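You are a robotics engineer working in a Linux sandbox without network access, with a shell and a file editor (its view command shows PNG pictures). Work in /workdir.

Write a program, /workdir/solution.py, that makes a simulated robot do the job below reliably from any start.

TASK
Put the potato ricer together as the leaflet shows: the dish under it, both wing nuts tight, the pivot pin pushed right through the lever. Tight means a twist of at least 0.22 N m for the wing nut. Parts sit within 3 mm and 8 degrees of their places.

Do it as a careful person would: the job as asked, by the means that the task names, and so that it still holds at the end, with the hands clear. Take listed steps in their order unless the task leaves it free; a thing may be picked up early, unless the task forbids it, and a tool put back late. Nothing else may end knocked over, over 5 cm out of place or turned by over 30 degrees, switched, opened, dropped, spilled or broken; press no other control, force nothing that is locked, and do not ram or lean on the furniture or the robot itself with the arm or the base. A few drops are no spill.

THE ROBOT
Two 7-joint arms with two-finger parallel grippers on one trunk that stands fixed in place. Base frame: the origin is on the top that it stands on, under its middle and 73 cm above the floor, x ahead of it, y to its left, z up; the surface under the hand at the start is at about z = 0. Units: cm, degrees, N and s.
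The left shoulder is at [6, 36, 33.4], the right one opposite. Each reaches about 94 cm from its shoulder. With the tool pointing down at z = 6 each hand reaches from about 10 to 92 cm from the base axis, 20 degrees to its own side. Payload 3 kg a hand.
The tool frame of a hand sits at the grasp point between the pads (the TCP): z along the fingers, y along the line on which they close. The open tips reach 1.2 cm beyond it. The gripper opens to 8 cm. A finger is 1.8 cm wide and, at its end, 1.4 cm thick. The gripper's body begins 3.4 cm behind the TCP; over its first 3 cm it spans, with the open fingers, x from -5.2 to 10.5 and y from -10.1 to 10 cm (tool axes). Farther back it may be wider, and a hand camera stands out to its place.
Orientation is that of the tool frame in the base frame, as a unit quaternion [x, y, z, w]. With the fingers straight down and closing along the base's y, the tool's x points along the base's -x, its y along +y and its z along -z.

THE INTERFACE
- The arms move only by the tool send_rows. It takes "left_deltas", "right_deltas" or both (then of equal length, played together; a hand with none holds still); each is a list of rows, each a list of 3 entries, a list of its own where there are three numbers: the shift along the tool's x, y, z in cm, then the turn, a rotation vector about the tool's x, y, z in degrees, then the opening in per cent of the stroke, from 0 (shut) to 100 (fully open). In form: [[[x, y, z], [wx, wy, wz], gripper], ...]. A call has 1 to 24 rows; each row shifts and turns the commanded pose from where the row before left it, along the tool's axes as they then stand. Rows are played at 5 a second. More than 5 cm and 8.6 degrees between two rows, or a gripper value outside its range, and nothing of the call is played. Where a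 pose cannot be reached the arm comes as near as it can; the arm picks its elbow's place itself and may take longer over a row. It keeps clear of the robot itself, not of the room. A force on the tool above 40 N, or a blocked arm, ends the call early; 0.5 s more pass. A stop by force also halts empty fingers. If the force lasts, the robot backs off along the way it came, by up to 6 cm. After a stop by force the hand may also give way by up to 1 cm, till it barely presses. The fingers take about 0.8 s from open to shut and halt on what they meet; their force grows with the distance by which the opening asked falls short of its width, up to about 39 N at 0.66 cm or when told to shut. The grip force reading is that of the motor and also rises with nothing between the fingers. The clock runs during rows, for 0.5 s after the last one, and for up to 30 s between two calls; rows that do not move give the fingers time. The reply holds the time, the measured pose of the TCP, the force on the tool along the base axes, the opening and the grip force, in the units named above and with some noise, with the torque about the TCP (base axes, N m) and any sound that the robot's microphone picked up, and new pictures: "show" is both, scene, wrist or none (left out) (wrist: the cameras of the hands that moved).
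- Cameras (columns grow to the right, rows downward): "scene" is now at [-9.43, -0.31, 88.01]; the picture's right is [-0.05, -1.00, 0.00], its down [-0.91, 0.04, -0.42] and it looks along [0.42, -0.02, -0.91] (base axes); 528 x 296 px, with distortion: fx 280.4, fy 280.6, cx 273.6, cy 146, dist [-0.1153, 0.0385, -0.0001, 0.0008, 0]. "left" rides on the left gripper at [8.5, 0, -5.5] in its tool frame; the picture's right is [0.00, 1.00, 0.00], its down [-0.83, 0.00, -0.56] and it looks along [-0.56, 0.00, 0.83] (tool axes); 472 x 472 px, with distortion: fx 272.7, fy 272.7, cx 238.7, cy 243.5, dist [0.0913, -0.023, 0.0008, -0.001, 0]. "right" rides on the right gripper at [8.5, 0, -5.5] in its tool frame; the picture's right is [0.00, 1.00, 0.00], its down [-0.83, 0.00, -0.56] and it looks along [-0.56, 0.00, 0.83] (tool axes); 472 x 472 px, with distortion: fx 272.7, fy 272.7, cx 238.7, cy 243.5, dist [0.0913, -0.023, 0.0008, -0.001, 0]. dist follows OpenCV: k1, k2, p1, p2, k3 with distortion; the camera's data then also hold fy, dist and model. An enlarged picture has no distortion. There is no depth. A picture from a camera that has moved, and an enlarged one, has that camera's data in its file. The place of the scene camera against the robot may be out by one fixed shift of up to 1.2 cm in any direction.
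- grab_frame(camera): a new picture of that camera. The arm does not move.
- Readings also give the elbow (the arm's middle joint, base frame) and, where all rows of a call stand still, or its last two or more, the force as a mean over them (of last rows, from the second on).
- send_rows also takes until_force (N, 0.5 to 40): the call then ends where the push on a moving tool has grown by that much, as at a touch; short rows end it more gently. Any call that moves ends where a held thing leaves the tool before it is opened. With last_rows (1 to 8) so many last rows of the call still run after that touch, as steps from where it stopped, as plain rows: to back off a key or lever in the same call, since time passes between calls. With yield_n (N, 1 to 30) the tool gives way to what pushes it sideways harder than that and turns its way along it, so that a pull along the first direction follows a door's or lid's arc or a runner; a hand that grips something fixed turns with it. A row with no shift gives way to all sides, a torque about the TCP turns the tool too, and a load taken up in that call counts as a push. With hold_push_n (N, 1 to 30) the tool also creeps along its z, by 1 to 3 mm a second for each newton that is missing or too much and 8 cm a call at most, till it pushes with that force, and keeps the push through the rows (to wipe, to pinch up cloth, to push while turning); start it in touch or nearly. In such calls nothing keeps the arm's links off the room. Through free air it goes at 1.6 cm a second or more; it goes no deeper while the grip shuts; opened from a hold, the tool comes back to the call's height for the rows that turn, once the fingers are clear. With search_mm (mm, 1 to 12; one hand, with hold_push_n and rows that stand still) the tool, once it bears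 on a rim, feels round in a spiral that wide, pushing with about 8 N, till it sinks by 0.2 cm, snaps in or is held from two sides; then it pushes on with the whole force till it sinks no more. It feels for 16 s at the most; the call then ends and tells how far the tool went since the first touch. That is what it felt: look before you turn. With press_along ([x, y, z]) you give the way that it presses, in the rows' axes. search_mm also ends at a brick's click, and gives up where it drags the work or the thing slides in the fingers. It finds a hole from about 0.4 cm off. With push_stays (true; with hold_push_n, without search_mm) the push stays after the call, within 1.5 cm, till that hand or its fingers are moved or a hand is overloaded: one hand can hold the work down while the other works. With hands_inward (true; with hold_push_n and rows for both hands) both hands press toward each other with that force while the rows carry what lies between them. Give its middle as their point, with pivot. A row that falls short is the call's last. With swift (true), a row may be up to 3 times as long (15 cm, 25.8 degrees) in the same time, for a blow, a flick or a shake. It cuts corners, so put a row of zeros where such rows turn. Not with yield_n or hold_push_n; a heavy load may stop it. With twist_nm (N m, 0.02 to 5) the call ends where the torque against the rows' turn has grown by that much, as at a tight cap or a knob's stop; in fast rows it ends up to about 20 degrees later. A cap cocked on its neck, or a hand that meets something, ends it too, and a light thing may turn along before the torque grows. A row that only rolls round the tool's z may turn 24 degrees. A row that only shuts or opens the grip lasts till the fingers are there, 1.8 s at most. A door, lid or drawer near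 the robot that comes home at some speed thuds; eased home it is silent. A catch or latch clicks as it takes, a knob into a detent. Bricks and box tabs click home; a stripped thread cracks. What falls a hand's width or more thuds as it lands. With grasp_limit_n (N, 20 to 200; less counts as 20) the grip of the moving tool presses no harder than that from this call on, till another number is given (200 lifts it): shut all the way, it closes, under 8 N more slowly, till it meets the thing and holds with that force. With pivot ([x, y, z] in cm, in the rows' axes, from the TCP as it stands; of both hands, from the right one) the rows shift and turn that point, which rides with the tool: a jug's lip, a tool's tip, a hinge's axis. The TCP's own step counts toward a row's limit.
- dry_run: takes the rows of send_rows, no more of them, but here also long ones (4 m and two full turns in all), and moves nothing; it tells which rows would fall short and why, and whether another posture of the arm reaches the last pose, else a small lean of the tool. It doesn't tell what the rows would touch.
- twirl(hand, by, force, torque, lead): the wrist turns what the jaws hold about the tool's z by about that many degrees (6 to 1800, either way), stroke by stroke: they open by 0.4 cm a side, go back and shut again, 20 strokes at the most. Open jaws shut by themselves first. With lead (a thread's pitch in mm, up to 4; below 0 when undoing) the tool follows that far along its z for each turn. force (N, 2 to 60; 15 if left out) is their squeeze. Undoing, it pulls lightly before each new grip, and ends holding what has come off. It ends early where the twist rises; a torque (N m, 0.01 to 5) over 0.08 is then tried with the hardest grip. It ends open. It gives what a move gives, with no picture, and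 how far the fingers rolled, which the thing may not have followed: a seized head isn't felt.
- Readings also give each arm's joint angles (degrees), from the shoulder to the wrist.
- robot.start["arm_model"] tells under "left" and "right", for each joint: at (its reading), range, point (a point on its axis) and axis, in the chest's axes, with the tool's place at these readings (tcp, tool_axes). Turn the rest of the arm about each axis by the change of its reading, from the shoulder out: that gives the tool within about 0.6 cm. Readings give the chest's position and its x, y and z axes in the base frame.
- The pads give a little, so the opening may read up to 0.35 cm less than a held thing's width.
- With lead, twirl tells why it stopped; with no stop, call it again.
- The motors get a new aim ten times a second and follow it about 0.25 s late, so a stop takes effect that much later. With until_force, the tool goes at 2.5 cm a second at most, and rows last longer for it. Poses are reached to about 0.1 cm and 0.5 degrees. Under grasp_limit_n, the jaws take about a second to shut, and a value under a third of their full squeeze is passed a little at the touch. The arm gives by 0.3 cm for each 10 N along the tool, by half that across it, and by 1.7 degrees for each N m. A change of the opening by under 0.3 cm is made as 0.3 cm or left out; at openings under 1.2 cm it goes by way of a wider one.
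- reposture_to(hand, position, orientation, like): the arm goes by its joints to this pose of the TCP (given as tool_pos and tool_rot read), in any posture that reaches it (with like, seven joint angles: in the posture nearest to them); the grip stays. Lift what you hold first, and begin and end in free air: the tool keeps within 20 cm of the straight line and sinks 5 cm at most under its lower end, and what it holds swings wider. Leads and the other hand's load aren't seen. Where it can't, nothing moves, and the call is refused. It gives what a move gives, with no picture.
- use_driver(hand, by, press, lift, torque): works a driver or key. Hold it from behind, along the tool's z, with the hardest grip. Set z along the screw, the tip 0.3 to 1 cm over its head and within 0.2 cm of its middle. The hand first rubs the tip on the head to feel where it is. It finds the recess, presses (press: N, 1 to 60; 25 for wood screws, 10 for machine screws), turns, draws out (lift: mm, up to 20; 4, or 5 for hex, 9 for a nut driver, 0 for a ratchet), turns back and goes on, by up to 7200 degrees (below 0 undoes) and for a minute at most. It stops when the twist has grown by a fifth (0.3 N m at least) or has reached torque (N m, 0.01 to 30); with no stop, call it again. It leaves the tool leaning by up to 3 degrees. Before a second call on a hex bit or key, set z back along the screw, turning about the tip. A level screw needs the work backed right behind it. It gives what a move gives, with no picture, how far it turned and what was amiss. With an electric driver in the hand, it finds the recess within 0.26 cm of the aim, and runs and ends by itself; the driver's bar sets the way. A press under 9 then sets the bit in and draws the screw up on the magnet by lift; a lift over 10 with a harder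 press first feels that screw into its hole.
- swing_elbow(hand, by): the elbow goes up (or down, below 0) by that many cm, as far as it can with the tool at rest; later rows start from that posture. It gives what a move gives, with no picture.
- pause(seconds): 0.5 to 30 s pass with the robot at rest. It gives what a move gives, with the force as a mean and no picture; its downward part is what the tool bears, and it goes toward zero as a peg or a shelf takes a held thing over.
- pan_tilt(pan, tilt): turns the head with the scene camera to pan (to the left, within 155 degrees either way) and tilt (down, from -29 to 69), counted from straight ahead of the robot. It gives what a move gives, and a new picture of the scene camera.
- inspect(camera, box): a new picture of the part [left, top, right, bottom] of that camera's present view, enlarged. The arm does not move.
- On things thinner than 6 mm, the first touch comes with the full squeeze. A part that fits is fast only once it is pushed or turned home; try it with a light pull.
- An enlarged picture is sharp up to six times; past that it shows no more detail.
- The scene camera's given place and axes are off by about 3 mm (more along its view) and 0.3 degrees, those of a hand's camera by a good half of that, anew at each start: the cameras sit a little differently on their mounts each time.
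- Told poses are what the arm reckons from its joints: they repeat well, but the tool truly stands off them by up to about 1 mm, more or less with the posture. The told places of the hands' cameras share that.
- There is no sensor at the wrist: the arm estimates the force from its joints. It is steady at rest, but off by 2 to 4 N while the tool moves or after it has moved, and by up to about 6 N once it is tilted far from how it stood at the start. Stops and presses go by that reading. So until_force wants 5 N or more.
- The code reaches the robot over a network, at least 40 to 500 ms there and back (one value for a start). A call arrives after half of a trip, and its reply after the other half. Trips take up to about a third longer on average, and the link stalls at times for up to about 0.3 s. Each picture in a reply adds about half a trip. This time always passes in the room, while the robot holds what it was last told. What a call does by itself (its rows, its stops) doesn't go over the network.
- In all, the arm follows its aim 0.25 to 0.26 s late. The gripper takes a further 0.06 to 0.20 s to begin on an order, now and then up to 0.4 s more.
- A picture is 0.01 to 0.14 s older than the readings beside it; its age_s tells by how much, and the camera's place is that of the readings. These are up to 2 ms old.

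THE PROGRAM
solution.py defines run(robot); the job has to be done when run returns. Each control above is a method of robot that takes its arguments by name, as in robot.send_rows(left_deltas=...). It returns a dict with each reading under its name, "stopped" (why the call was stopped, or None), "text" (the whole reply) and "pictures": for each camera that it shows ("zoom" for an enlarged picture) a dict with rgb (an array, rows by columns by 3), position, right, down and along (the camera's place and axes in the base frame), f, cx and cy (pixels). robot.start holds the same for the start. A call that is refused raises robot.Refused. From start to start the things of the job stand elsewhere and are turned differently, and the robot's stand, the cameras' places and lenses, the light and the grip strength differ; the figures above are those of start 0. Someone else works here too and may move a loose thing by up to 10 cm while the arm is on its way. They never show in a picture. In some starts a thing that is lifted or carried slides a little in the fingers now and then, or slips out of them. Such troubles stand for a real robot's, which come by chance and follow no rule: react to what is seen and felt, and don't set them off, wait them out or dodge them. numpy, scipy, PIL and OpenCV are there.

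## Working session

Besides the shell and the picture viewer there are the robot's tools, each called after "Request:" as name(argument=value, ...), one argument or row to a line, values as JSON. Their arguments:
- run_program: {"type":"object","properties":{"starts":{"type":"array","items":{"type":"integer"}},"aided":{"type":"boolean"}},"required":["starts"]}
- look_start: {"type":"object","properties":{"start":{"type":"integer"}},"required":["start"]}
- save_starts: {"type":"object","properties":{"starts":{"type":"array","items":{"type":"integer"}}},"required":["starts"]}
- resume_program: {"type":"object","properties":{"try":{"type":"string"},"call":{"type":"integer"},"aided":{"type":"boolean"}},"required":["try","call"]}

Start 0 reads:
time: 0.0
left_tool_pos: [58.75, 7.51, 29.61]
left_tool_rot: [0.0, 1.0, 0.0, 0.0]
left_wrist_force: [0.0, 0.0, 0.0]
left_moment: [0.0, 0.0, 0.0]
left_gripper_width: 8.0
left_finger_force: 0.1
left_joint angles: [22.5, 10.8, 6.2, 110.2, -1.3, 59.1, 29.3]
left_elbow: [18.5, 29.79, 62.9]
right_tool_pos: [47.83, -37.04, 31.52]
right_tool_rot: [0.001, 1.0, 0.0, -0.001]
right_wrist_force: [0.0, 0.0, 0.0]
right_moment: [0.0, 0.0, 0.0]
right_gripper_width: 8.0
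right_finger_force: 0.0
right_joint angles: [-1.8, -21.3, 0.4, 143.7, 0.2, 57.7, -1.5]
right_elbow: [2.19, -35.79, 65.8]
chest position: [0.01, -0.01, 33.4]
chest axes: [[1.0, 0.0002, 0.0], [-0.0002, 1.0, 0.0], [0.0, 0.0, 1.0]]
head pan, tilt: [-2.7, 65.0]
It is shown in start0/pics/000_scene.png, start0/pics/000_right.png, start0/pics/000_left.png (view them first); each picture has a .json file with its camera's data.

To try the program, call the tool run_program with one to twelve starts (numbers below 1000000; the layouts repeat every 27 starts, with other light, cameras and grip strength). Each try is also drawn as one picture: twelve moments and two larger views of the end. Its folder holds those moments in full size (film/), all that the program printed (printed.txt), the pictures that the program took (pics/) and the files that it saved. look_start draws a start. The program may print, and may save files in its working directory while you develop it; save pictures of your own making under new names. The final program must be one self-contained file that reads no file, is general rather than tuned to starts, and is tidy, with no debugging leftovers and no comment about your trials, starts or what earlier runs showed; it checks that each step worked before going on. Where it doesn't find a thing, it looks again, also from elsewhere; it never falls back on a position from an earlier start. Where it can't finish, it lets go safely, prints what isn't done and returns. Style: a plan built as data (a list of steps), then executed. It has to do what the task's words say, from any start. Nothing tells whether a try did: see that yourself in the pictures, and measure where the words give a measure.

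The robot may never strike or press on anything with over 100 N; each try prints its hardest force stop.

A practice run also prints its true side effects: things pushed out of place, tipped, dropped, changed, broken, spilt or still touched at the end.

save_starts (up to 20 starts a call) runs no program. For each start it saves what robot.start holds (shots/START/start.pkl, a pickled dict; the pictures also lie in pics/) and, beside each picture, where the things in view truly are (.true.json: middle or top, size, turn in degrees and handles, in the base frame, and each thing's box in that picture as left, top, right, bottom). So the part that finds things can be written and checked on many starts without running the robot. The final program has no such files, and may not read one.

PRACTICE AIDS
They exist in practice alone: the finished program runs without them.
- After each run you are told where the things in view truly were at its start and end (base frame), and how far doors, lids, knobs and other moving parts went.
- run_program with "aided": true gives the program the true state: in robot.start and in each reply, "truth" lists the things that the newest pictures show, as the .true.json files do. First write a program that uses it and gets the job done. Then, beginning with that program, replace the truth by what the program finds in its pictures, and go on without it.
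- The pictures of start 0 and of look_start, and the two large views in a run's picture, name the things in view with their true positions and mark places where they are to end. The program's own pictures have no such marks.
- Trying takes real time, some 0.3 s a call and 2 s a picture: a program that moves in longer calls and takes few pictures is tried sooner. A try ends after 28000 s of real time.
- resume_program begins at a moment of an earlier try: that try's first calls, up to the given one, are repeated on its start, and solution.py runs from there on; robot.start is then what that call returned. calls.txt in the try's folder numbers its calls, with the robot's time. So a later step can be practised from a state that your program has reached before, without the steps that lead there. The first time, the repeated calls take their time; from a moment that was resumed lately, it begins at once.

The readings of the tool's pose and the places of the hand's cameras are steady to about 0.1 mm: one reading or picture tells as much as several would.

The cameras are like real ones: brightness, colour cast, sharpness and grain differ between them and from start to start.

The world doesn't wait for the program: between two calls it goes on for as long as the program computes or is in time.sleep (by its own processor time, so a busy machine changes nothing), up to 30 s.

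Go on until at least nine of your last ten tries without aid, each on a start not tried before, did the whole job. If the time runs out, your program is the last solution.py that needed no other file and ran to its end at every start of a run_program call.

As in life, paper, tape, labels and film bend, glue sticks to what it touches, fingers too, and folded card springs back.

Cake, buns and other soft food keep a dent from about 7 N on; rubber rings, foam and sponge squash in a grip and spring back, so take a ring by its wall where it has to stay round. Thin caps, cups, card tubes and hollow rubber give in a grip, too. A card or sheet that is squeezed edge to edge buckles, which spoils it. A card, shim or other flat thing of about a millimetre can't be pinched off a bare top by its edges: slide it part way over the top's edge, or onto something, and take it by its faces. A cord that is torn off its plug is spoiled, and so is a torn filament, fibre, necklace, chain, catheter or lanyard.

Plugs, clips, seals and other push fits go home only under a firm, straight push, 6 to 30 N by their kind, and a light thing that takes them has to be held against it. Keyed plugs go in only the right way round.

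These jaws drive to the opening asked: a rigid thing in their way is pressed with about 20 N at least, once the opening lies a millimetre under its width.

```bash
cd /workdir; ls -laR . | head -100; nproc; free -g; python3 -V; pip list 2>/dev/null
```

```text
.:
total 16
drwxr-xr-x  4 agent agent 4096 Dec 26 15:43 .
drwxr-xr-x 22 root  root  4096 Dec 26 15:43 ..
drwxr-xr-x  2 agent agent 4096 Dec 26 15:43 pics
drwxr-xr-x  3 agent agent 4096 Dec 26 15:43 start0

./pics:
total 8
drwxr-xr-x 2 agent agent 4096 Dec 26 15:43 .
drwxr-xr-x 4 agent agent 4096 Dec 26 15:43 ..

./start0:
total 12
drwxr-xr-x 3 agent agent 4096 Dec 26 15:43 .
drwxr-xr-x 4 agent agent 4096 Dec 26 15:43 ..
drwxr-xr-x 2 agent agent 4096 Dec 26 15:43 pics

./start0/pics:
total 876
drwxr-xr-x 2 agent agent   4096 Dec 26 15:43 .
drwxr-xr-x 3 agent agent   4096 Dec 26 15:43 ..
-rw-r--r-- 1 agent agent    268 Jan  1  1970 000_left.json
-rw-r--r-- 1 agent agent 297331 Jan  1  1970 000_left.png
-rw-r--r-- 1 agent agent    266 Jan  1  1970 000_right.json
-rw-r--r-- 1 agent agent 333450 Jan  1  1970 000_right.png
-rw-r--r-- 1 agent agent    274 Jan  1  1970 000_scene.json
-rw-r--r-- 1 agent agent 240504 Jan  1  1970 000_scene.png
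2
               total        used        free      shared  buff/cache   available
Mem:               3           0           3           0           0           3
Swap:              0           0           0
Python 3.13.15
```

View /workdir/start0/pics/000_scene.png

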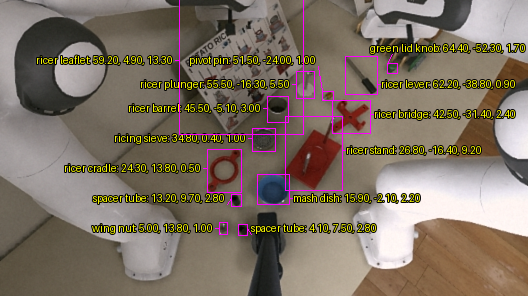

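View /workdir/start0/pics/000_right.png

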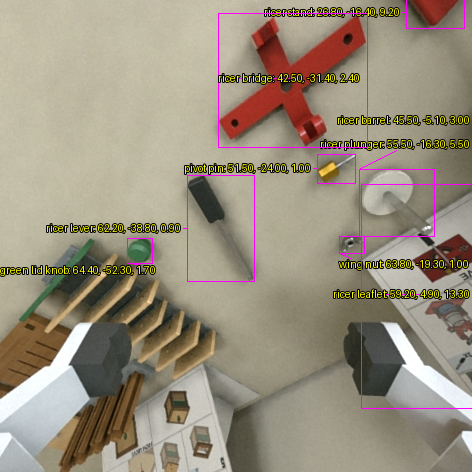

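View /workdir/start0/pics/000_left.png

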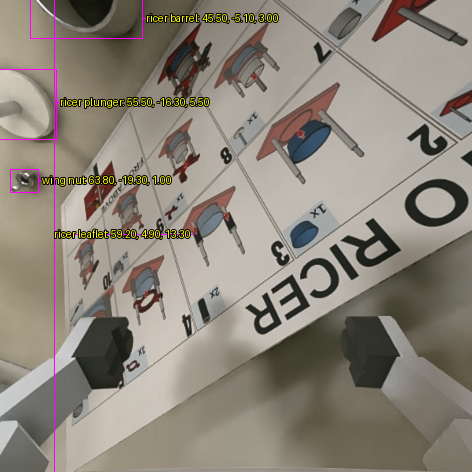

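Request:
save_starts(
  starts=[0,1,2,3,4,5,6,7,8,9,10,11,12,13,14,15,16,17,18,19],
)

```text
shots/0: start.pkl, pics/000_scene.true.json, pics/000_right.true.json, pics/000_left.true.json
shots/1: start.pkl, pics/000_scene.true.json, pics/000_right.true.json, pics/000_left.true.json
shots/2: start.pkl, pics/000_scene.true.json, pics/000_right.true.json, pics/000_left.true.json
shots/3: start.pkl, pics/000_scene.true.json, pics/000_right.true.json, pics/000_left.true.json
shots/4: start.pkl, pics/000_scene.true.json, pics/000_right.true.json, pics/000_left.true.json
shots/5: start.pkl, pics/000_scene.true.json, pics/000_right.true.json, pics/000_left.true.json
shots/6: start.pkl, pics/000_scene.true.json, pics/000_right.true.json, pics/000_left.true.json
shots/7: start.pkl, pics/000_scene.true.json, pics/000_right.true.json, pics/000_left.true.json
shots/8: start.pkl, pics/000_scene.true.json, pics/000_right.true.json, pics/000_left.true.json
shots/9: start.pkl, pics/000_scene.true.json, pics/000_right.true.json, pics/000_left.true.json
shots/10: start.pkl, pics/000_scene.true.json, pics/000_right.true.json, pics/000_left.true.json
shots/11: start.pkl, pics/000_scene.true.json, pics/000_right.true.json, pics/000_left.true.json
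shots/12: start.pkl, pics/000_scene.true.json, pics/000_right.true.json, pics/000_left.true.json
shots/13: start.pkl, pics/000_scene.true.json, pics/000_right.true.json, pics/000_left.true.json
shots/14: start.pkl, pics/000_scene.true.json, pics/000_right.true.json, pics/000_left.true.json
shots/15: start.pkl, pics/000_scene.true.json, pics/000_right.true.json, pics/000_left.true.json
shots/16: start.pkl, pics/000_scene.true.json, pics/000_right.true.json, pics/000_left.true.json
shots/17: start.pkl, pics/000_scene.true.json, pics/000_right.true.json, pics/000_left.true.json
shots/18: start.pkl, pics/000_scene.true.json, pics/000_right.true.json, pics/000_left.true.json
shots/19: start.pkl, pics/000_scene.true.json, pics/000_right.true.json, pics/000_left.true.json
```

```bash
cd /workdir; ls shots/0 shots/0/pics; cat shots/0/pics/000_scene.true.json; echo; cat shots/0/pics/000_right.true.json; echo; python3 -c "
import pickle
d=pickle.load(open('shots/0/start.pkl','rb'))
for k,v in d.items():
    if k=='pictures':
        for c,p in v.items(): print(c,{kk:(vv.shape if kk=='rgb' else vv) for kk,vv in p.items()})
    else: print(k,':',v)
"
```

```text
shots/0:
pics
start.pkl

shots/0/pics:
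000_left.json
000_left.png
000_left.true.json
000_right.json
000_right.png
000_right.true.json
000_scene.json
000_scene.png
000_scene.true.json
{"time_s": 0.0, "things": [{"name": "ricer stand", "centre": [26.8, -16.4, 9.2], "size": [19.0, 11.5, 18.4], "yaw": -37.0, "tilt": 0, "foot_top_z": [0.0, 18.4], "box": [285, 116, 342, 190]}, {"name": "mash dish", "centre": [15.9, -2.1, 2.2], "size": [10.0, 10.0, 4.3], "yaw": -45.0, "tilt": 0, "foot_top_z": [0.0, 4.3], "box": [257, 174, 289, 204]}, {"name": "spacer tube", "centre": [4.1, 7.5, 2.8], "size": [2.4, 2.3, 5.5], "yaw": -63.0, "tilt": 0, "foot_top_z": [0.0, 5.5], "box": [238, 224, 247, 235]}, {"name": "spacer tube", "centre": [13.2, 9.7, 2.8], "size": [2.4, 2.3, 5.5], "yaw": -33.0, "tilt": 0, "foot_top_z": [0.0, 5.5], "box": [231, 194, 241, 206]}, {"name": "ricer cradle", "centre": [24.3, 13.8, 0.5], "size": [16.8, 9.6, 1.0], "yaw": -34.0, "tilt": 0, "foot_top_z": [0.0, 1.0], "box": [207, 149, 241, 192]}, {"name": "ricing sieve", "centre": [34.8, 0.4, 1.0], "size": [8.0, 8.0, 2.0], "yaw": -61.0, "tilt": 0, "foot_top_z": [0.0, 2.0], "box": [252, 128, 275, 151]}, {"name": "ricer barrel", "centre": [45.5, -5.1, 3.0], "size": [7.3, 7.3, 6.0], "yaw": -43.0, "tilt": 0, "foot_top_z": [0.0, 6.0], "box": [267, 96, 288, 122]}, {"name": "ricer plunger", "centre": [55.5, -16.3, 5.5], "size": [6.5, 6.5, 10.9], "yaw": -49.0, "tilt": 0, "foot_top_z": [0.0, 10.9], "box": [296, 71, 314, 98]}, {"name": "ricer bridge", "centre": [42.5, -31.4, 2.4], "size": [17.0, 12.1, 4.8], "yaw": -57.0, "tilt": 0, "foot_top_z": [0.0, 4.8], "box": [332, 100, 370, 133]}, {"name": "ricer lever", "centre": [62.2, -38.8, 0.9], "size": [2.6, 19.9, 1.8], "yaw": -66.0, "tilt": 0, "foot_top_z": [0.0, 1.9], "box": [345, 56, 377, 94]}, {"name": "pivot pin", "centre":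 [51.5, -24.0, 1.0], "size": [4.6, 2.0, 2.0], "yaw": -54.0, "tilt": 0, "foot_top_z": [0.0, 2.0], "box": [322, 91, 333, 100]}, {"name": "wing nut", "centre": [5.0, 13.8, 1.0], "size": [3.6, 1.9, 2.0], "yaw": -20.0, "tilt": 0, "foot_top_z": [0.0, 2.0], "box": [219, 222, 227, 234]}, {"name": "wing nut", "centre": [63.8, -19.3, 1.0], "size": [3.6, 1.9, 2.0], "yaw": -51.0, "tilt": 0, "foot_top_z": [0.0, 2.0]}, {"name": "ricer leaflet", "centre": [59.2, 4.9, 13.3], "size": [42.0, 19.3, 26.5], "yaw": -44.0, "tilt": 0, "foot_top_z": [0.0, 26.5], "box": [179, -8, 303, 134]}, {"name": "green lid knob", "centre": [64.4, -52.3, 1.7], "size": [3.4, 3.4, 3.3], "yaw": -135.0, "tilt": 0, "foot_top_z": [0.0, 3.3], "box": [387, 63, 397, 73]}]}
{"time_s": 0.0, "things": [{"name": "ricer stand", "centre": [26.8, -16.4, 9.2], "size": [19.0, 11.5, 18.4], "yaw": -37.0, "tilt": 0, "foot_top_z": [0.0, 18.4], "box": [406, -6, 464, 28]}, {"name": "mash dish", "centre": [15.9, -2.1, 2.2], "size": [10.0, 10.0, 4.3], "yaw": -45.0, "tilt": 0, "foot_top_z": [0.0, 4.3]}, {"name": "spacer tube", "centre": [4.1, 7.5, 2.8], "size": [2.4, 2.3, 5.5], "yaw": -63.0, "tilt": 0, "foot_top_z": [0.0, 5.5]}, {"name": "spacer tube", "centre": [13.2, 9.7, 2.8], "size": [2.4, 2.3, 5.5], "yaw": -33.0, "tilt": 0, "foot_top_z": [0.0, 5.5]}, {"name": "ricer cradle", "centre": [24.3, 13.8, 0.5], "size": [16.8, 9.6, 1.0], "yaw": -34.0, "tilt": 0, "foot_top_z": [0.0, 1.0]}, {"name": "ricing sieve", "centre": [34.8, 0.4, 1.0], "size": [8.0, 8.0, 2.0], "yaw": -61.0, "tilt": 0, "foot_top_z": [0.0, 2.0]}, {"name": "ricer barrel", "centre": [45.5, -5.1, 3.0], "size": [7.3, 7.3, 6.0], "yaw": -43.0, "tilt": 0, "foot_top_z": [0.0, 6.0], "box": [474, 100, 485, 141]}, {"name": "ricer plunger", "centre": [55.5, -16.3, 5.5], "size": [6.5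, 6.5, 10.9], "yaw": -49.0, "tilt": 0, "foot_top_z": [0.0, 10.9], "box": [359, 169, 434, 236]}, {"name": "ricer bridge", "centre": [42.5, -31.4, 2.4], "size": [17.0, 12.1, 4.8], "yaw": -57.0, "tilt": 0, "foot_top_z": [0.0, 4.8], "box": [218, 13, 367, 147]}, {"name": "ricer lever", "centre": [62.2, -38.8, 0.9], "size": [2.6, 19.9, 1.8], "yaw": -66.0, "tilt": 0, "foot_top_z": [0.0, 1.9], "box": [187, 175, 254, 281]}, {"name": "pivot pin", "centre": [51.5, -24.0, 1.0], "size": [4.6, 2.0, 2.0], "yaw": -54.0, "tilt": 0, "foot_top_z": [0.0, 2.0], "box": [317, 154, 355, 183]}, {"name": "wing nut", "centre": [5.0, 13.8, 1.0], "size": [3.6, 1.9, 2.0], "yaw": -20.0, "tilt": 0, "foot_top_z": [0.0, 2.0]}, {"name": "wing nut", "centre": [63.8, -19.3, 1.0], "size": [3.6, 1.9, 2.0], "yaw": -51.0, "tilt": 0, "foot_top_z": [0.0, 2.0], "box": [339, 236, 364, 253]}, {"name": "ricer leaflet", "centre": [59.2, 4.9, 13.3], "size": [42.0, 19.3, 26.5], "yaw": -44.0, "tilt": 0, "foot_top_z": [0.0, 26.5], "box": [361, 184, 486, 408]}, {"name": "green lid knob", "centre": [64.4, -52.3, 1.7], "size": [3.4, 3.4, 3.3], "yaw": -135.0, "tilt": 0, "foot_top_z": [0.0, 3.3], "box": [127, 238, 152, 263]}]}
stopped : None
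text : time: 0.0
left_tool_pos: [58.75, 7.51, 29.61]
left_tool_rot: [0.0, 1.0, 0.0, 0.0]
left_wrist_force: [0.0, 0.0, 0.0]
left_moment: [0.0, 0.0, 0.0]
left_gripper_width: 8.0
left_finger_force: 0.1
left_joint angles: [22.5, 10.8, 6.2, 110.2, -1.3, 59.1, 29.3]
left_elbow: [18.5, 29.79, 62.9]
right_tool_pos: [47.83, -37.04, 31.52]
right_tool_rot: [0.001, 1.0, 0.0, -0.001]
right_wrist_force: [0.0, 0.0, 0.0]
right_moment: [0.0, 0.0, 0.0]
right_gripper_width: 8.0
right_finger_force: 0.0
right_joint angles: [-1.8, -21.3, 0.4, 143.7, 0.2, 57.7, -1.5]
right_elbow: [2.19, -35.79, 65.8]
chest position: [0.01, -0.01, 33.4]
chest axes: [[1.0, 0.0002, 0.0], [-0.0002, 1.0, 0.0], [0.0, 0.0, 1.0]]
head pan, tilt: [-2.7, 65.0]
time : 0.0
left_tool_pos : [58.75, 7.51, 29.61]
left_tool_rot : [0.0, 1.0, 0.0, 0.0]
left_wrist_force : [0.0, 0.0, 0.0]
left_moment : [0.0, 0.0, 0.0]
left_gripper_width : 8.0
left_finger_force : 0.1
left_joint angles : [22.5, 10.8, 6.2, 110.2, -1.3, 59.1, 29.3]
left_elbow : [18.5, 29.79, 62.9]
right_tool_pos : [47.83, -37.04, 31.52]
right_tool_rot : [0.001, 1.0, 0.0, -0.001]
right_wrist_force : [0.0, 0.0, 0.0]
right_moment : [0.0, 0.0, 0.0]
right_gripper_width : 8.0
right_finger_force : 0.0
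right_joint angles : [-1.8, -21.3, 0.4, 143.7, 0.2, 57.7, -1.5]
right_elbow : [2.19, -35.79, 65.8]
chest position : [0.01, -0.01, 33.4]
chest axes : [[1.0, 0.0002, 0.0], [-0.0002, 1.0, 0.0], [0.0, 0.0, 1.0]]
head pan, tilt : [-2.7, 65.0]
scene {'position': array([-9.43, -0.31, 88.01]), 'right': array([-0.0463, -0.9989,  0.    ]), 'down': array([-0.9052,  0.042 , -0.4229]), 'along': array([ 0.4224, -0.0196, -0.9062]), 'f': 280.4, 'cx': 273.6, 'cy': 146.0, 'fy': 280.6, 'dist': array([-1.153e-01,  3.850e-02, -1.000e-04,  8.000e-04,  0.000e+00]), 'model': 'radial', 'age_s': 0.047, 'rgb': (296, 528, 3)}
right {'position': array([ 39.42, -37.06,  37.08]), 'right': array([0.e+00, 1.e+00, 3.e-04]), 'down': array([ 8.279e-01, -3.000e-04,  5.608e-01]), 'along': array([ 5.608e-01,  2.000e-04, -8.279e-01]), 'f': 272.7, 'cx': 238.7, 'cy': 243.5, 'fy': 272.7, 'dist': array([ 0.0913, -0.023 ,  0.0008, -0.001 ,  0.    ]), 'model': 'radial', 'age_s': 0.03, 'rgb': (472, 472, 3)}
left {'position': array([50.28,  7.58, 35.05]), 'right': array([-1.9e-03,  1.0e+00,  2.0e-04]), 'down': array([0.8271, 0.0014, 0.5621]), 'along': array([ 0.5621,  0.0012, -0.8271]), 'f': 272.7, 'cx': 238.7, 'cy': 243.5, 'fy': 272.7, 'dist': array([ 0.0913, -0.023 ,  0.0008, -0.001 ,  0.    ]), 'model': 'radial', 'age_s': 0.041, 'rgb': (472, 472, 3)}
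arm_model : {'left': {'at': [22.46, 10.75, 6.25, 110.17, -1.35, 59.13, 29.32], 'range': [[-164.0, 164.0], [-99.0, 99.0], [-164.0, 164.0], [6.0, 174.0], [-164.0, 164.0], [-33.0, 179.0], [-209.0, 119.0]], 'point': [[6.0, 36.0, 0.0], [6.0, 36.0, 0.0], [11.45, 33.75, 31.05], [18.55, 29.84, 29.52], [51.08, 11.81, 16.91], [51.08, 11.81, 16.91], [58.76, 7.5, 6.21]], 'axis': [[0.0, 0.0, -1.0], [0.3821, 0.9241, 0.0], [-0.1724, 0.0713, -0.9824], [0.4786, 0.8778, -0.0203], [-0.7487, 0.4201, 0.5128], [0.4893, 0.8721, -0.0001], [-0.0003, 0.0003, 1.0]], 'slides': [False, False, False, False, False, False, False], 'tcp': [58.76, 7.5, -3.79], 'tool_axes': [[-1.0, -0.0005, -0.0003], [-0.0005, 1.0, -0.0003], [0.0003, -0.0003, -1.0]]}, 'right': {'at': [-1.85, -21.29, 0.39, 143.68, 0.16, 57.68, -1.5], 'range': [[-164.0, 164.0], [-99.0, 99.0], [-164.0, 164.0], [6.0, 174.0], [-164.0, 164.0], [-33.0, 179.0], [-209.0, 119.0]], 'point': [[6.0, -36.0, 0.0], [6.0, -36.0, 0.0], [-5.47, -35.63, 29.45], [2.22, -35.82, 32.44], [39.05, -36.81, 18.84], [39.05, -36.81, 18.84], [47.83, -37.05, 8.13]], 'axis': [[0.0, 0.0, 1.0], [0.0322, 0.9995, 0.0], [-0.3629, 0.0117, 0.9318], [0.0259, 0.9997, -0.0025], [0.8441, -0.0232, -0.5357], [0.0274, 0.9996, -0.0001], [-0.0013, 0.0, -1.0]], 'slides': [False, False, False, False, False, False, False], 'tcp': [47.82, -37.05, -1.87], 'tool_axes': [[-1.0, 0.0011, 0.0013], [0.0011, 1.0, 0.0], [-0.0013, 0.0, -1.0]]}}
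```

Request:
save_starts(
  starts=[20,21,22,23,24,25,26],
)

```text
shots/20: start.pkl, pics/000_scene.true.json, pics/000_right.true.json, pics/000_left.true.json
shots/21: start.pkl, pics/000_scene.true.json, pics/000_right.true.json, pics/000_left.true.json
shots/22: start.pkl, pics/000_scene.true.json, pics/000_right.true.json, pics/000_left.true.json
shots/23: start.pkl, pics/000_scene.true.json, pics/000_right.true.json, pics/000_left.true.json
shots/24: start.pkl, pics/000_scene.true.json, pics/000_right.true.json, pics/000_left.true.json
shots/25: start.pkl, pics/000_scene.true.json, pics/000_right.true.json, pics/000_left.true.json
shots/26: start.pkl, pics/000_scene.true.json, pics/000_right.true.json, pics/000_left.true.json
```

Request:
look_start(
  start=1,
)

```text
time: 0.0
left_tool_pos: [48.51, -0.4, 30.43]
left_tool_rot: [-0.001, 1.0, 0.0, 0.0]
left_wrist_force: [0.0, 0.0, 0.0]
left_moment: [0.0, 0.0, 0.0]
left_gripper_width: 8.01
left_finger_force: 0.1
left_joint angles: [34.7, 3.6, 6.0, 118.3, -0.4, 58.1, 40.9]
left_elbow: [13.9, 29.5, 64.41]
right_tool_pos: [42.85, -49.31, 33.61]
right_tool_rot: [0.001, 1.0, 0.0, 0.001]
right_wrist_force: [0.0, 0.0, 0.0]
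right_moment: [0.0, 0.0, 0.0]
right_gripper_width: 8.01
right_finger_force: 0.1
right_joint angles: [-21.1, -27.7, 1.1, 146.0, 0.7, 61.6, -20.3]
right_elbow: [-0.81, -33.2, 65.21]
chest position: [0.0, 0.0, 33.4]
chest axes: [[1.0, 0.0, 0.0], [0.0, 1.0, 0.0], [0.0, 0.0, 1.0]]
head pan, tilt: [-48.1, 68.8]
pictures: runs/003_start1/pics/000_scene.png, runs/003_start1/pics/000_right.png, runs/003_start1/pics/000_left.png
```

```bash
cd /workdir; mkdir -p dev tmp; cat > dev/mont.py <<'E'
import sys
from PIL import Image
def mont(files,cols,out,scale=1):
    ims=[Image.open(f).convert('RGB') for f in files]
    ims=[i.resize((int(i.width*scale),int(i.height*scale)),Image.LANCZOS) for i in ims]
    w=max(i.width for i in ims);h=max(i.height for i in ims)
    rows=(len(ims)+cols-1)//cols
    M=Image.new('RGB',(w*cols,h*rows))
    for k,i in enumerate(ims): M.paste(i,((k%cols)*w,(k//cols)*h))
    M.save(out)
if __name__=='__main__':
    mont(sys.argv[4:],int(sys.argv[2]),sys.argv[1],float(sys.argv[3]))
E
python3 dev/mont.py tmp/m1.png 3 1 $(for i in $(seq 0 14); do echo shots/$i/pics/000_scene.png; done)
python3 dev/mont.py tmp/m2.png 3 1 $(for i in $(seq 15 26); do echo shots/$i/pics/000_scene.png; done)
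python3 - <<'E'
import json,pickle
for s in range(27):
    T={}
    for c in ['scene','left','right']:
        for t in json.load(open(f'shots/{s}/pics/000_{c}.true.json'))['things']:
            T[(t['name'],tuple(t['centre']))]=t
    d=pickle.load(open(f'shots/{s}/start.pkl','rb'))
    print('---',s,d['left_tool_pos'],d['right_tool_pos'],d['head pan, tilt'],d['chest position'])
    print('; '.join(f"{t['name'].replace('ricer ','')} {t['centre'][0]},{t['centre'][1]},{t['foot_top_z'][0]} y{t['yaw']:.0f}"+(f" T{t['tilt']}" if t['tilt'] else '') for t in T.values()))
E
```

```text
--- 0 [58.75, 7.51, 29.61] [47.83, -37.04, 31.52] [-2.7, 65.0] [0.01, -0.01, 33.4]
stand 26.8,-16.4,0.0 y-37; mash dish 15.9,-2.1,0.0 y-45; spacer tube 4.1,7.5,0.0 y-63; spacer tube 13.2,9.7,0.0 y-33; cradle 24.3,13.8,0.0 y-34; ricing sieve 34.8,0.4,0.0 y-61; barrel 45.5,-5.1,0.0 y-43; plunger 55.5,-16.3,0.0 y-49; bridge 42.5,-31.4,0.0 y-57; lever 62.2,-38.8,0.0 y-66; pivot pin 51.5,-24.0,0.0 y-54; wing nut 5.0,13.8,0.0 y-20; wing nut 63.8,-19.3,0.0 y-51; leaflet 59.2,4.9,0.0 y-44; green lid knob 64.4,-52.3,0.0 y-135
--- 1 [48.51, -0.4, 30.43] [42.85, -49.31, 33.61] [-48.1, 68.8] [0.0, 0.0, 33.4]
stand 21.9,-23.8,0.0 y-95; mash dish 14.4,-2.2,0.0 y-111; spacer tube 9.2,11.3,0.0 y-101; spacer tube 15.0,12.1,0.0 y-61; cradle 34.0,2.7,0.0 y-93; ricing sieve 34.7,-13.4,0.0 y-91; barrel 38.7,-26.5,0.0 y-105; plunger 35.3,-38.4,0.0 y-79; lever 21.9,-60.6,0.0 y-113; pivot pin 31.9,-50.3,0.0 y-66; wing nut 14.2,17.7,0.0 y-98; wing nut 37.1,-48.9,0.0 y-78; leaflet 54.8,-20.0,0.0 y-91
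--- 2 [54.61, -9.75, 27.01] [36.93, -44.93, 30.45] [-17.4, 64.5] [0.0, -0.01, 33.42]
stand 21.6,-16.2,0.0 y-106; mash dish 17.9,3.2,0.0 y-121; spacer tube 13.3,14.7,0.0 y-76; spacer tube 25.9,16.3,0.0 y-60; cradle 39.8,5.7,0.0 y-96; ricing sieve 38.0,-8.9,0.0 y-89; barrel 42.5,-21.7,0.0 y-91; plunger 40.9,-31.9,0.0 y-101; bridge 24.6,-39.1,0.0 y-75; lever 33.4,-56.2,0.0 y-114; pivot pin 38.6,-44.3,0.0 y-81; wing nut 51.5,-41.1,0.0 y-67; leaflet 59.3,-15.8,0.0 y-85; green lid knob 23.5,-67.5,0.0 y-180; short vented board 37.5,-80.5,0.5 y-90; short vented board 33.5,-80.5,0.5 y-90
--- 3 [54.87, -11.1, 35.14] [46.68, -49.06, 35.85] [-33.5, 63.3] [0.01, 0.02, 33.4]
stand 21.4,-32.8,0.0 y-74; mash dish 19.0,-14.8,0.0 y-86; spacer tube 2.4,-7.7,0.0 y-89; spacer tube 18.7,-4.8,0.0 y-96; cradle 32.6,-10.8,0.0 y-88; ricing sieve 35.4,-26.2,0.0 y-91; barrel 36.6,-37.0,0.0 y-101; plunger 36.6,-48.0,0.0 y-88; lever 23.1,-71.1,0.0 y-84; pivot pin 34.6,-57.8,0.0 y-58; wing nut 16.2,9.2,0.0 y-70; wing nut 40.2,-61.9,0.0 y-44; leaflet 53.4,-33.8,0.0 y-87
--- 4 [40.82, 50.62, 25.93] [57.2, 7.49, 35.09] [35.5, 64.9] [0.0, -0.0, 33.4]
stand 27.4,33.1,0.0 y-86; mash dish 26.4,52.0,0.0 y-96; spacer tube 27.1,67.9,0.0 y-72; cradle 41.1,55.5,0.0 y-98; ricing sieve 41.0,39.7,0.0 y-66; barrel 43.0,27.6,0.0 y-96; plunger 39.1,14.0,0.0 y-64; bridge 19.6,11.9,0.0 y-82; lever 17.9,-3.7,0.0 y-87; pivot pin 31.1,12.4,0.0 y-125; wing nut 32.9,69.7,0.0 y-105; wing nut 32.7,-1.5,0.0 y-42; leaflet 58.6,34.5,0.0 y-90
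--- 5 [55.44, -2.63, 34.67] [38.48, -40.51, 34.79] [-17.5, 66.0] [-0.0, -0.01, 33.39]
stand 27.5,-22.0,0.0 y-79; mash dish 11.6,-16.2,0.0 y-115; spacer tube 17.2,0.0,0.0 y-72; spacer tube 22.6,7.4,0.0 y-63; cradle 36.2,-0.5,0.0 y-92; ricing sieve 41.3,-14.6,0.0 y-90; barrel 41.4,-27.3,0.0 y-101; plunger 40.8,-38.2,0.0 y-89; bridge 23.6,-45.0,0.0 y-82; lever 27.6,-60.7,0.0 y-106; pivot pin 36.7,-47.8,0.0 y-89; wing nut 24.9,14.9,0.0 y-52; wing nut 42.7,-50.3,0.0 y-76; leaflet 58.3,-20.8,0.0 y-87
--- 6 [60.23, -0.09, 29.15] [34.66, -44.56, 29.7] [-26.5, 65.1] [0.0, -0.01, 33.4]
stand 24.8,-23.1,0.0 y-85; mash dish 14.7,-4.5,0.0 y-108; spacer tube 10.9,9.7,0.0 y-58; spacer tube 21.2,9.4,0.0 y-108; cradle 37.6,-0.8,0.0 y-67; ricing sieve 40.9,-16.5,0.0 y-96; barrel 37.1,-26.5,0.0 y-83; plunger 41.8,-41.6,0.0 y-91; bridge 25.5,-44.2,0.0 y-95; lever 30.7,-61.0,0.0 y-69; pivot pin 36.6,-51.4,0.0 y-115; wing nut 23.3,17.7,0.0 y-64; wing nut 48.2,-49.9,0.0 y-76; leaflet 58.6,-14.1,0.0 y-87; green lid knob 23.5,-72.5,0.0 y180
--- 7 [55.51, -0.76, 32.15] [35.54, -39.69, 34.46] [-16.6, 63.1] [0.01, 0.0, 33.4]
stand 23.7,-15.9,0.0 y-93; mash dish 17.0,2.1,0.0 y-79; spacer tube 22.1,11.1,0.0 y-106; spacer tube 30.3,13.9,0.0 y-76; cradle 41.2,8.2,0.0 y-83; ricing sieve 38.6,-9.0,0.0 y-99; barrel 40.4,-22.7,0.0 y-99; plunger 42.1,-32.5,0.0 y-102; bridge 24.9,-36.2,0.0 y-87; lever 34.3,-55.9,0.0 y-58; pivot pin 39.1,-43.2,0.0 y-121; wing nut 34.8,23.7,0.0 y-79; wing nut 49.2,-44.1,0.0 y-97; leaflet 59.6,-6.9,0.0 y-89; green lid knob 23.5,-67.5,0.0 y-180
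--- 8 [33.1, 47.09, 29.44] [59.52, 6.97, 33.11] [33.7, 64.0] [0.01, -0.01, 33.42]
stand 24.1,34.1,0.0 y-76; mash dish 20.7,52.2,0.0 y-91; cradle 35.8,57.3,0.0 y-81; ricing sieve 40.2,41.2,0.0 y-88; barrel 40.4,28.6,0.0 y-113; plunger 38.1,18.2,0.0 y-83; bridge 18.5,10.2,0.0 y-78; lever 41.9,-2.0,0.0 y-97; pivot pin 48.2,13.0,0.0 y-96; wing nut 32.7,69.9,0.0 y-97; wing nut 53.9,9.2,0.0 y-89; leaflet 57.3,38.7,0.0 y-90
--- 9 [62.91, -6.37, 30.76] [34.67, -47.51, 35.25] [-26.0, 63.7] [0.01, 0.02, 33.39]
stand 22.2,-21.0,0.0 y-79; mash dish 16.4,-2.3,0.0 y-73; spacer tube 21.0,9.1,0.0 y-62; spacer tube 25.4,12.8,0.0 y-92; cradle 39.7,0.6,0.0 y-98; ricing sieve 42.2,-14.5,0.0 y-86; barrel 43.4,-27.5,0.0 y-94; plunger 41.2,-37.0,0.0 y-77; bridge 24.3,-44.3,0.0 y-79; lever 24.9,-58.9,0.0 y-88; pivot pin 38.0,-49.8,0.0 y-79; wing nut 24.8,18.2,0.0 y-66; wing nut 38.6,-56.5,0.0 y-47; leaflet 60.1,-26.8,0.0 y-90; green lid knob 23.5,-72.5,0.0 y-180
--- 10 [55.71, -5.03, 30.34] [36.86, -52.13, 33.88] [-17.7, 62.4] [-0.01, 0.0, 33.39]
stand 22.6,-19.4,0.0 y-101; mash dish 13.0,2.0,0.0 y-106; spacer tube 14.7,13.5,0.0 y-58; spacer tube 31.0,16.7,0.0 y-73; cradle 40.6,6.9,0.0 y-95; ricing sieve 36.6,-8.6,0.0 y-99; barrel 35.9,-22.3,0.0 y-81; plunger 41.3,-33.2,0.0 y-129; bridge 24.5,-40.8,0.0 y-92; lever 21.3,-56.6,0.0 y-88; pivot pin 36.4,-46.5,0.0 y-65; wing nut 31.0,9.5,0.0 y-98; wing nut 42.7,-49.4,0.0 y-70; leaflet 58.3,-23.0,0.0 y-89; green lid knob 23.5,-67.5,0.0 y-180; short vented board 37.5,-80.5,0.5 y-90
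--- 11 [19.26, 75.83, 30.35] [56.05, 0.88, 33.0] [27.1, 61.5] [0.0, -0.0, 33.42]
stand 30.4,32.9,0.0 y-88; mash dish 15.7,48.0,0.0 y-80; spacer tube 15.0,66.3,0.0 y-86; spacer tube 28.7,67.9,0.0 y-102; cradle 39.3,54.5,0.0 y-73; ricing sieve 43.0,38.0,0.0 y-100; barrel 42.6,26.3,0.0 y-98; plunger 40.5,13.9,0.0 y-103; bridge 14.6,15.2,0.0 y-93; lever 25.3,-3.3,0.0 y-121; pivot pin 30.3,15.9,0.0 y-84; wing nut 16.2,73.6,0.0 y-69; wing nut 48.0,3.3,0.0 y-50; leaflet 59.3,30.6,0.0 y-89; short vented board 45.5,-30.5,0.5 y-90
--- 12 [46.49, 49.79, 29.65] [48.4, 3.08, 35.78] [39.8, 63.5] [-0.02, 0.0, 33.41]
stand 23.0,33.4,0.0 y-102; cradle 37.5,57.0,0.0 y-94; ricing sieve 40.9,41.1,0.0 y-107; barrel 41.9,28.1,0.0 y-89; plunger 36.4,15.0,0.0 y-105; bridge 17.0,12.3,0.0 y-86; lever 34.5,-1.6,0.0 y-100; pivot pin 43.9,14.9,0.0 y-71; wing nut 45.5,5.2,0.0 y-60; leaflet 57.8,31.1,0.0 y-91
--- 13 [51.79, -7.33, 31.51] [35.09, -40.3, 29.64] [-18.5, 65.6] [-0.0, 0.01, 33.41]
stand 24.0,-20.4,0.0 y-98; mash dish 20.3,-1.7,0.0 y-104; spacer tube 10.5,-3.2,0.0 y-65; spacer tube 24.2,7.5,0.0 y-98; cradle 37.0,1.4,0.0 y-104; ricing sieve 39.6,-15.7,0.0 y-92; barrel 37.8,-27.8,0.0 y-52; plunger 36.3,-39.5,0.0 y-69; bridge 23.0,-44.9,0.0 y-83; lever 31.8,-60.8,0.0 y-107; pivot pin 44.3,-37.8,0.0 y-93; wing nut 21.7,19.6,0.0 y-115; wing nut 42.8,-48.3,0.0 y-80; leaflet 58.5,-23.0,0.0 y-86
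--- 14 [44.03, 47.25, 35.82] [48.47, 2.22, 31.56] [31.5, 63.9] [0.03, 0.02, 33.41]
stand 29.1,33.3,0.0 y-88; spacer tube 30.8,58.4,0.0 y-61; cradle 40.8,58.7,0.0 y-77; ricing sieve 42.1,40.9,0.0 y-82; barrel 40.9,24.7,0.0 y-99; plunger 31.0,13.5,0.0 y-78; bridge 16.2,11.3,0.0 y-66; lever 32.5,-4.8,0.0 y-96; pivot pin 45.9,13.2,0.0 y-82; wing nut 40.5,13.4,0.0 y-85; leaflet 59.8,33.3,0.0 y-87; short vented board 45.5,-30.5,0.5 y-90; green lid knob 23.5,-17.5,0.0 y-180; short vented board 41.5,-30.5,0.5 y-90; short vented board 37.5,-30.5,0.5 y-90
--- 15 [6.9, 77.96, 29.49] [63.85, 2.52, 33.64] [21.1, 64.3] [0.0, -0.0, 33.42]
stand 25.2,33.7,0.0 y-73; mash dish 21.1,52.3,0.0 y-96; spacer tube 19.6,64.0,0.0 y-92; spacer tube 13.1,63.0,0.0 y-51; cradle 38.5,57.7,0.0 y-88; ricing sieve 42.3,41.3,0.0 y-94; barrel 40.9,25.1,0.0 y-84; plunger 37.0,14.1,0.0 y-82; bridge 22.2,10.7,0.0 y-80; lever 28.3,-6.7,0.0 y-110; pivot pin 44.1,13.7,0.0 y-111; wing nut 26.6,74.0,0.0 y-112; wing nut 36.6,4.4,0.0 y-54; leaflet 59.3,26.5,0.0 y-86
--- 16 [65.49, -6.88, 25.65] [37.66, -56.66, 26.95] [-26.4, 64.7] [0.01, 0.01, 33.4]
stand 27.8,-23.9,0.0 y-71; mash dish 14.1,-4.3,0.0 y-116; spacer tube 19.8,12.7,0.0 y-119; spacer tube 19.8,6.5,0.0 y-64; cradle 38.3,7.2,0.0 y-94; ricing sieve 42.4,-10.2,0.0 y-83; barrel 42.4,-27.5,0.0 y-91; plunger 43.4,-36.9,0.0 y-83; bridge 28.6,-45.1,0.0 y-90; lever 26.5,-59.3,0.0 y-85; pivot pin 39.0,-44.5,0.0 y-78; wing nut 27.4,2.4,0.0 y-53; wing nut 42.3,-51.4,0.0 y-53; leaflet 58.4,-28.0,0.0 y-91; short vented board 37.5,-85.5,0.5 y-90; short vented board 41.5,-85.5,0.5 y-90
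--- 17 [55.02, -3.75, 35.05] [41.46, -51.21, 30.9] [-36.0, 62.6] [0.01, 0.02, 33.4]
stand 17.4,-21.1,0.0 y-89; mash dish 17.1,-2.7,0.0 y-84; spacer tube 14.2,11.9,0.0 y-108; spacer tube 21.7,7.0,0.0 y-71; cradle 36.2,3.7,0.0 y-95; ricing sieve 37.1,-14.4,0.0 y-113; barrel 36.0,-30.1,0.0 y-102; plunger 35.5,-40.9,0.0 y-102; bridge 22.9,-41.5,0.0 y-88; pivot pin 33.6,-49.2,0.0 y-116; wing nut 26.4,5.6,0.0 y-115; wing nut 46.0,-46.2,0.0 y-44; leaflet 54.9,-18.5,0.0 y-93
--- 18 [57.79, -1.56, 32.46] [42.44, -52.07, 25.78] [-33.3, 64.4] [-0.01, 0.0, 33.42]
stand 22.9,-18.3,0.0 y-67; mash dish 17.2,3.2,0.0 y-109; spacer tube 6.5,6.0,0.0 y-99; spacer tube 16.4,12.7,0.0 y-95; cradle 38.7,4.2,0.0 y-68; ricing sieve 40.2,-11.8,0.0 y-105; barrel 41.0,-22.5,0.0 y-95; plunger 40.6,-35.2,0.0 y-89; bridge 23.3,-39.8,0.0 y-90; pivot pin 32.9,-42.3,0.0 y-81; wing nut 19.0,19.9,0.0 y-107; wing nut 37.2,-44.2,0.0 y-96; leaflet 59.0,-22.2,0.0 y-86; short vented board 41.5,-80.5,0.5 y-90; short vented board 45.5,-80.5,0.5 y-90; short vented board 37.5,-80.5,0.5 y-90
--- 19 [48.48, -1.95, 26.79] [34.58, -39.04, 35.62] [-14.8, 66.0] [-0.0, 0.01, 33.42]
stand 22.8,-19.0,0.0 y-105; mash dish 12.1,0.0,0.0 y-74; spacer tube 18.0,10.0,0.0 y-124; spacer tube 28.6,14.9,0.0 y-97; cradle 37.7,6.3,0.0 y-97; ricing sieve 38.9,-10.3,0.0 y-82; barrel 40.9,-21.7,0.0 y-84; plunger 42.6,-35.4,0.0 y-73; bridge 25.0,-40.4,0.0 y-93; lever 40.1,-53.9,0.0 y-84; pivot pin 34.8,-45.8,0.0 y-100; wing nut 26.0,25.0,0.0 y-120; wing nut 41.1,-43.4,0.0 y-82; leaflet 59.4,-24.4,0.0 y-87
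--- 20 [36.2, 53.06, 33.16] [55.24, 8.9, 29.45] [31.1, 64.3] [-0.01, -0.0, 33.39]
stand 21.9,34.2,0.0 y-88; mash dish 20.4,53.6,0.0 y-87; spacer tube 32.0,61.1,0.0 y-87; spacer tube 31.2,54.2,0.0 y-96; cradle 40.8,57.5,0.0 y-86; ricing sieve 36.9,41.8,0.0 y-107; barrel 37.4,25.7,0.0 y-103; plunger 35.3,14.4,0.0 y-116; bridge 14.1,13.0,0.0 y-110; lever 27.3,-4.6,0.0 y-65; pivot pin 27.5,13.9,0.0 y-81; wing nut 28.6,71.1,0.0 y-68; wing nut 49.4,11.2,0.0 y-82; leaflet 57.6,41.2,0.0 y-90
--- 21 [48.51, -0.19, 34.06] [39.72, -47.02, 32.23] [-22.3, 65.1] [0.01, 0.01, 33.4]
stand 17.3,-21.6,0.0 y-95; mash dish 12.8,-1.4,0.0 y-94; spacer tube 13.8,7.2,0.0 y-118; spacer tube 22.7,0.9,0.0 y-67; cradle 31.8,1.2,0.0 y-94; ricing sieve 35.9,-13.9,0.0 y-89; barrel 38.2,-27.7,0.0 y-118; plunger 36.0,-39.6,0.0 y-94; bridge 22.6,-42.9,0.0 y-97; lever 27.1,-61.9,0.0 y-126; pivot pin 34.6,-50.5,0.0 y-97; wing nut 45.5,-49.8,0.0 y-97; leaflet 55.2,-20.5,0.0 y-92
--- 22 [55.18, -9.46, 27.22] [34.52, -49.83, 33.18] [-51.9, 59.6] [-0.0, -0.0, 33.4]
stand 21.2,-31.6,0.0 y-95; mash dish 20.1,-11.1,0.0 y-87; spacer tube 10.2,-2.1,0.0 y-81; spacer tube 19.1,2.8,0.0 y-71; cradle 32.6,-5.6,0.0 y-91; ricing sieve 36.2,-23.3,0.0 y-111; barrel 35.8,-37.2,0.0 y-107; plunger 34.6,-50.2,0.0 y-60; lever 19.2,-72.4,0.0 y-80; pivot pin 32.0,-62.6,0.0 y-122; wing nut 13.5,3.3,0.0 y-127; wing nut 51.0,-50.9,0.0 y-105; leaflet 55.5,-23.2,0.0 y-91
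--- 23 [50.87, -8.15, 35.82] [40.32, -44.68, 35.55] [-29.2, 65.0] [0.0, 0.01, 33.4]
stand 24.2,-30.9,0.0 y-80; mash dish 7.9,-20.1,0.0 y-109; spacer tube 13.9,-5.8,0.0 y-119; spacer tube 17.1,0.8,0.0 y-57; cradle 34.5,-3.4,0.0 y-107; ricing sieve 38.1,-19.5,0.0 y-92; barrel 38.6,-36.5,0.0 y-85; plunger 31.7,-47.4,0.0 y-69; lever 27.8,-70.9,0.0 y-86; wing nut 22.2,4.7,0.0 y-64; wing nut 40.4,-60.0,0.0 y-79; leaflet 54.7,-28.9,0.0 y-90
--- 24 [6.88, 77.94, 35.45] [62.61, 3.62, 25.63] [20.9, 65.8] [0.03, -0.0, 33.39]
stand 25.6,33.4,0.0 y-97; mash dish 23.9,52.8,0.0 y-86; spacer tube 15.1,51.1,0.0 y-121; spacer tube 19.3,62.9,0.0 y-57; cradle 41.1,60.3,0.0 y-83; ricing sieve 39.9,44.1,0.0 y-61; barrel 40.3,26.1,0.0 y-94; plunger 39.4,13.8,0.0 y-73; bridge 15.6,11.7,0.0 y-79; lever 25.1,-6.3,0.0 y-77; pivot pin 30.5,13.0,0.0 y-117; wing nut 18.5,68.8,0.0 y-92; leaflet 59.4,31.4,0.0 y-92; short vented board 45.5,-30.5,0.5 y-90
--- 25 [45.08, 49.85, 31.56] [47.68, 9.14, 27.26] [31.8, 62.6] [-0.01, 0.0, 33.4]
stand 24.7,33.2,0.0 y-64; mash dish 23.0,53.3,0.0 y-100; spacer tube 32.4,56.1,0.0 y-75; cradle 41.1,60.3,0.0 y-87; ricing sieve 41.6,39.2,0.0 y-82; barrel 40.8,26.7,0.0 y-87; plunger 36.2,14.8,0.0 y-103; bridge 19.2,10.8,0.0 y-84; lever 35.2,-6.5,0.0 y-88; pivot pin 46.1,16.0,0.0 y-72; wing nut 32.3,66.1,0.0 y-113; wing nut 49.1,5.6,0.0 y-92; leaflet 58.5,42.0,0.0 y-88; green lid knob 23.5,-17.5,0.0 y180
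--- 26 [59.82, -3.47, 32.61] [33.86, -45.36, 28.0] [-21.6, 65.3] [-0.01, -0.02, 33.39]
stand 24.8,-15.3,0.0 y-81; mash dish 15.1,3.1,0.0 y-75; spacer tube 16.4,16.3,0.0 y-64; spacer tube 25.3,14.7,0.0 y-103; cradle 40.3,9.9,0.0 y-95; ricing sieve 37.8,-5.0,0.0 y-90; barrel 40.6,-23.3,0.0 y-112; plunger 37.9,-34.3,0.0 y-110; bridge 23.0,-37.0,0.0 y-93; lever 32.6,-55.1,0.0 y-95; pivot pin 35.4,-43.5,0.0 y-68; wing nut 28.9,20.4,0.0 y-97; wing nut 45.9,-45.5,0.0 y-48; leaflet 57.9,-7.5,0.0 y-92; green lid knob 23.5,-67.5,0.0 y-180; short vented board 33.5,-80.5,0.5 y-90
```

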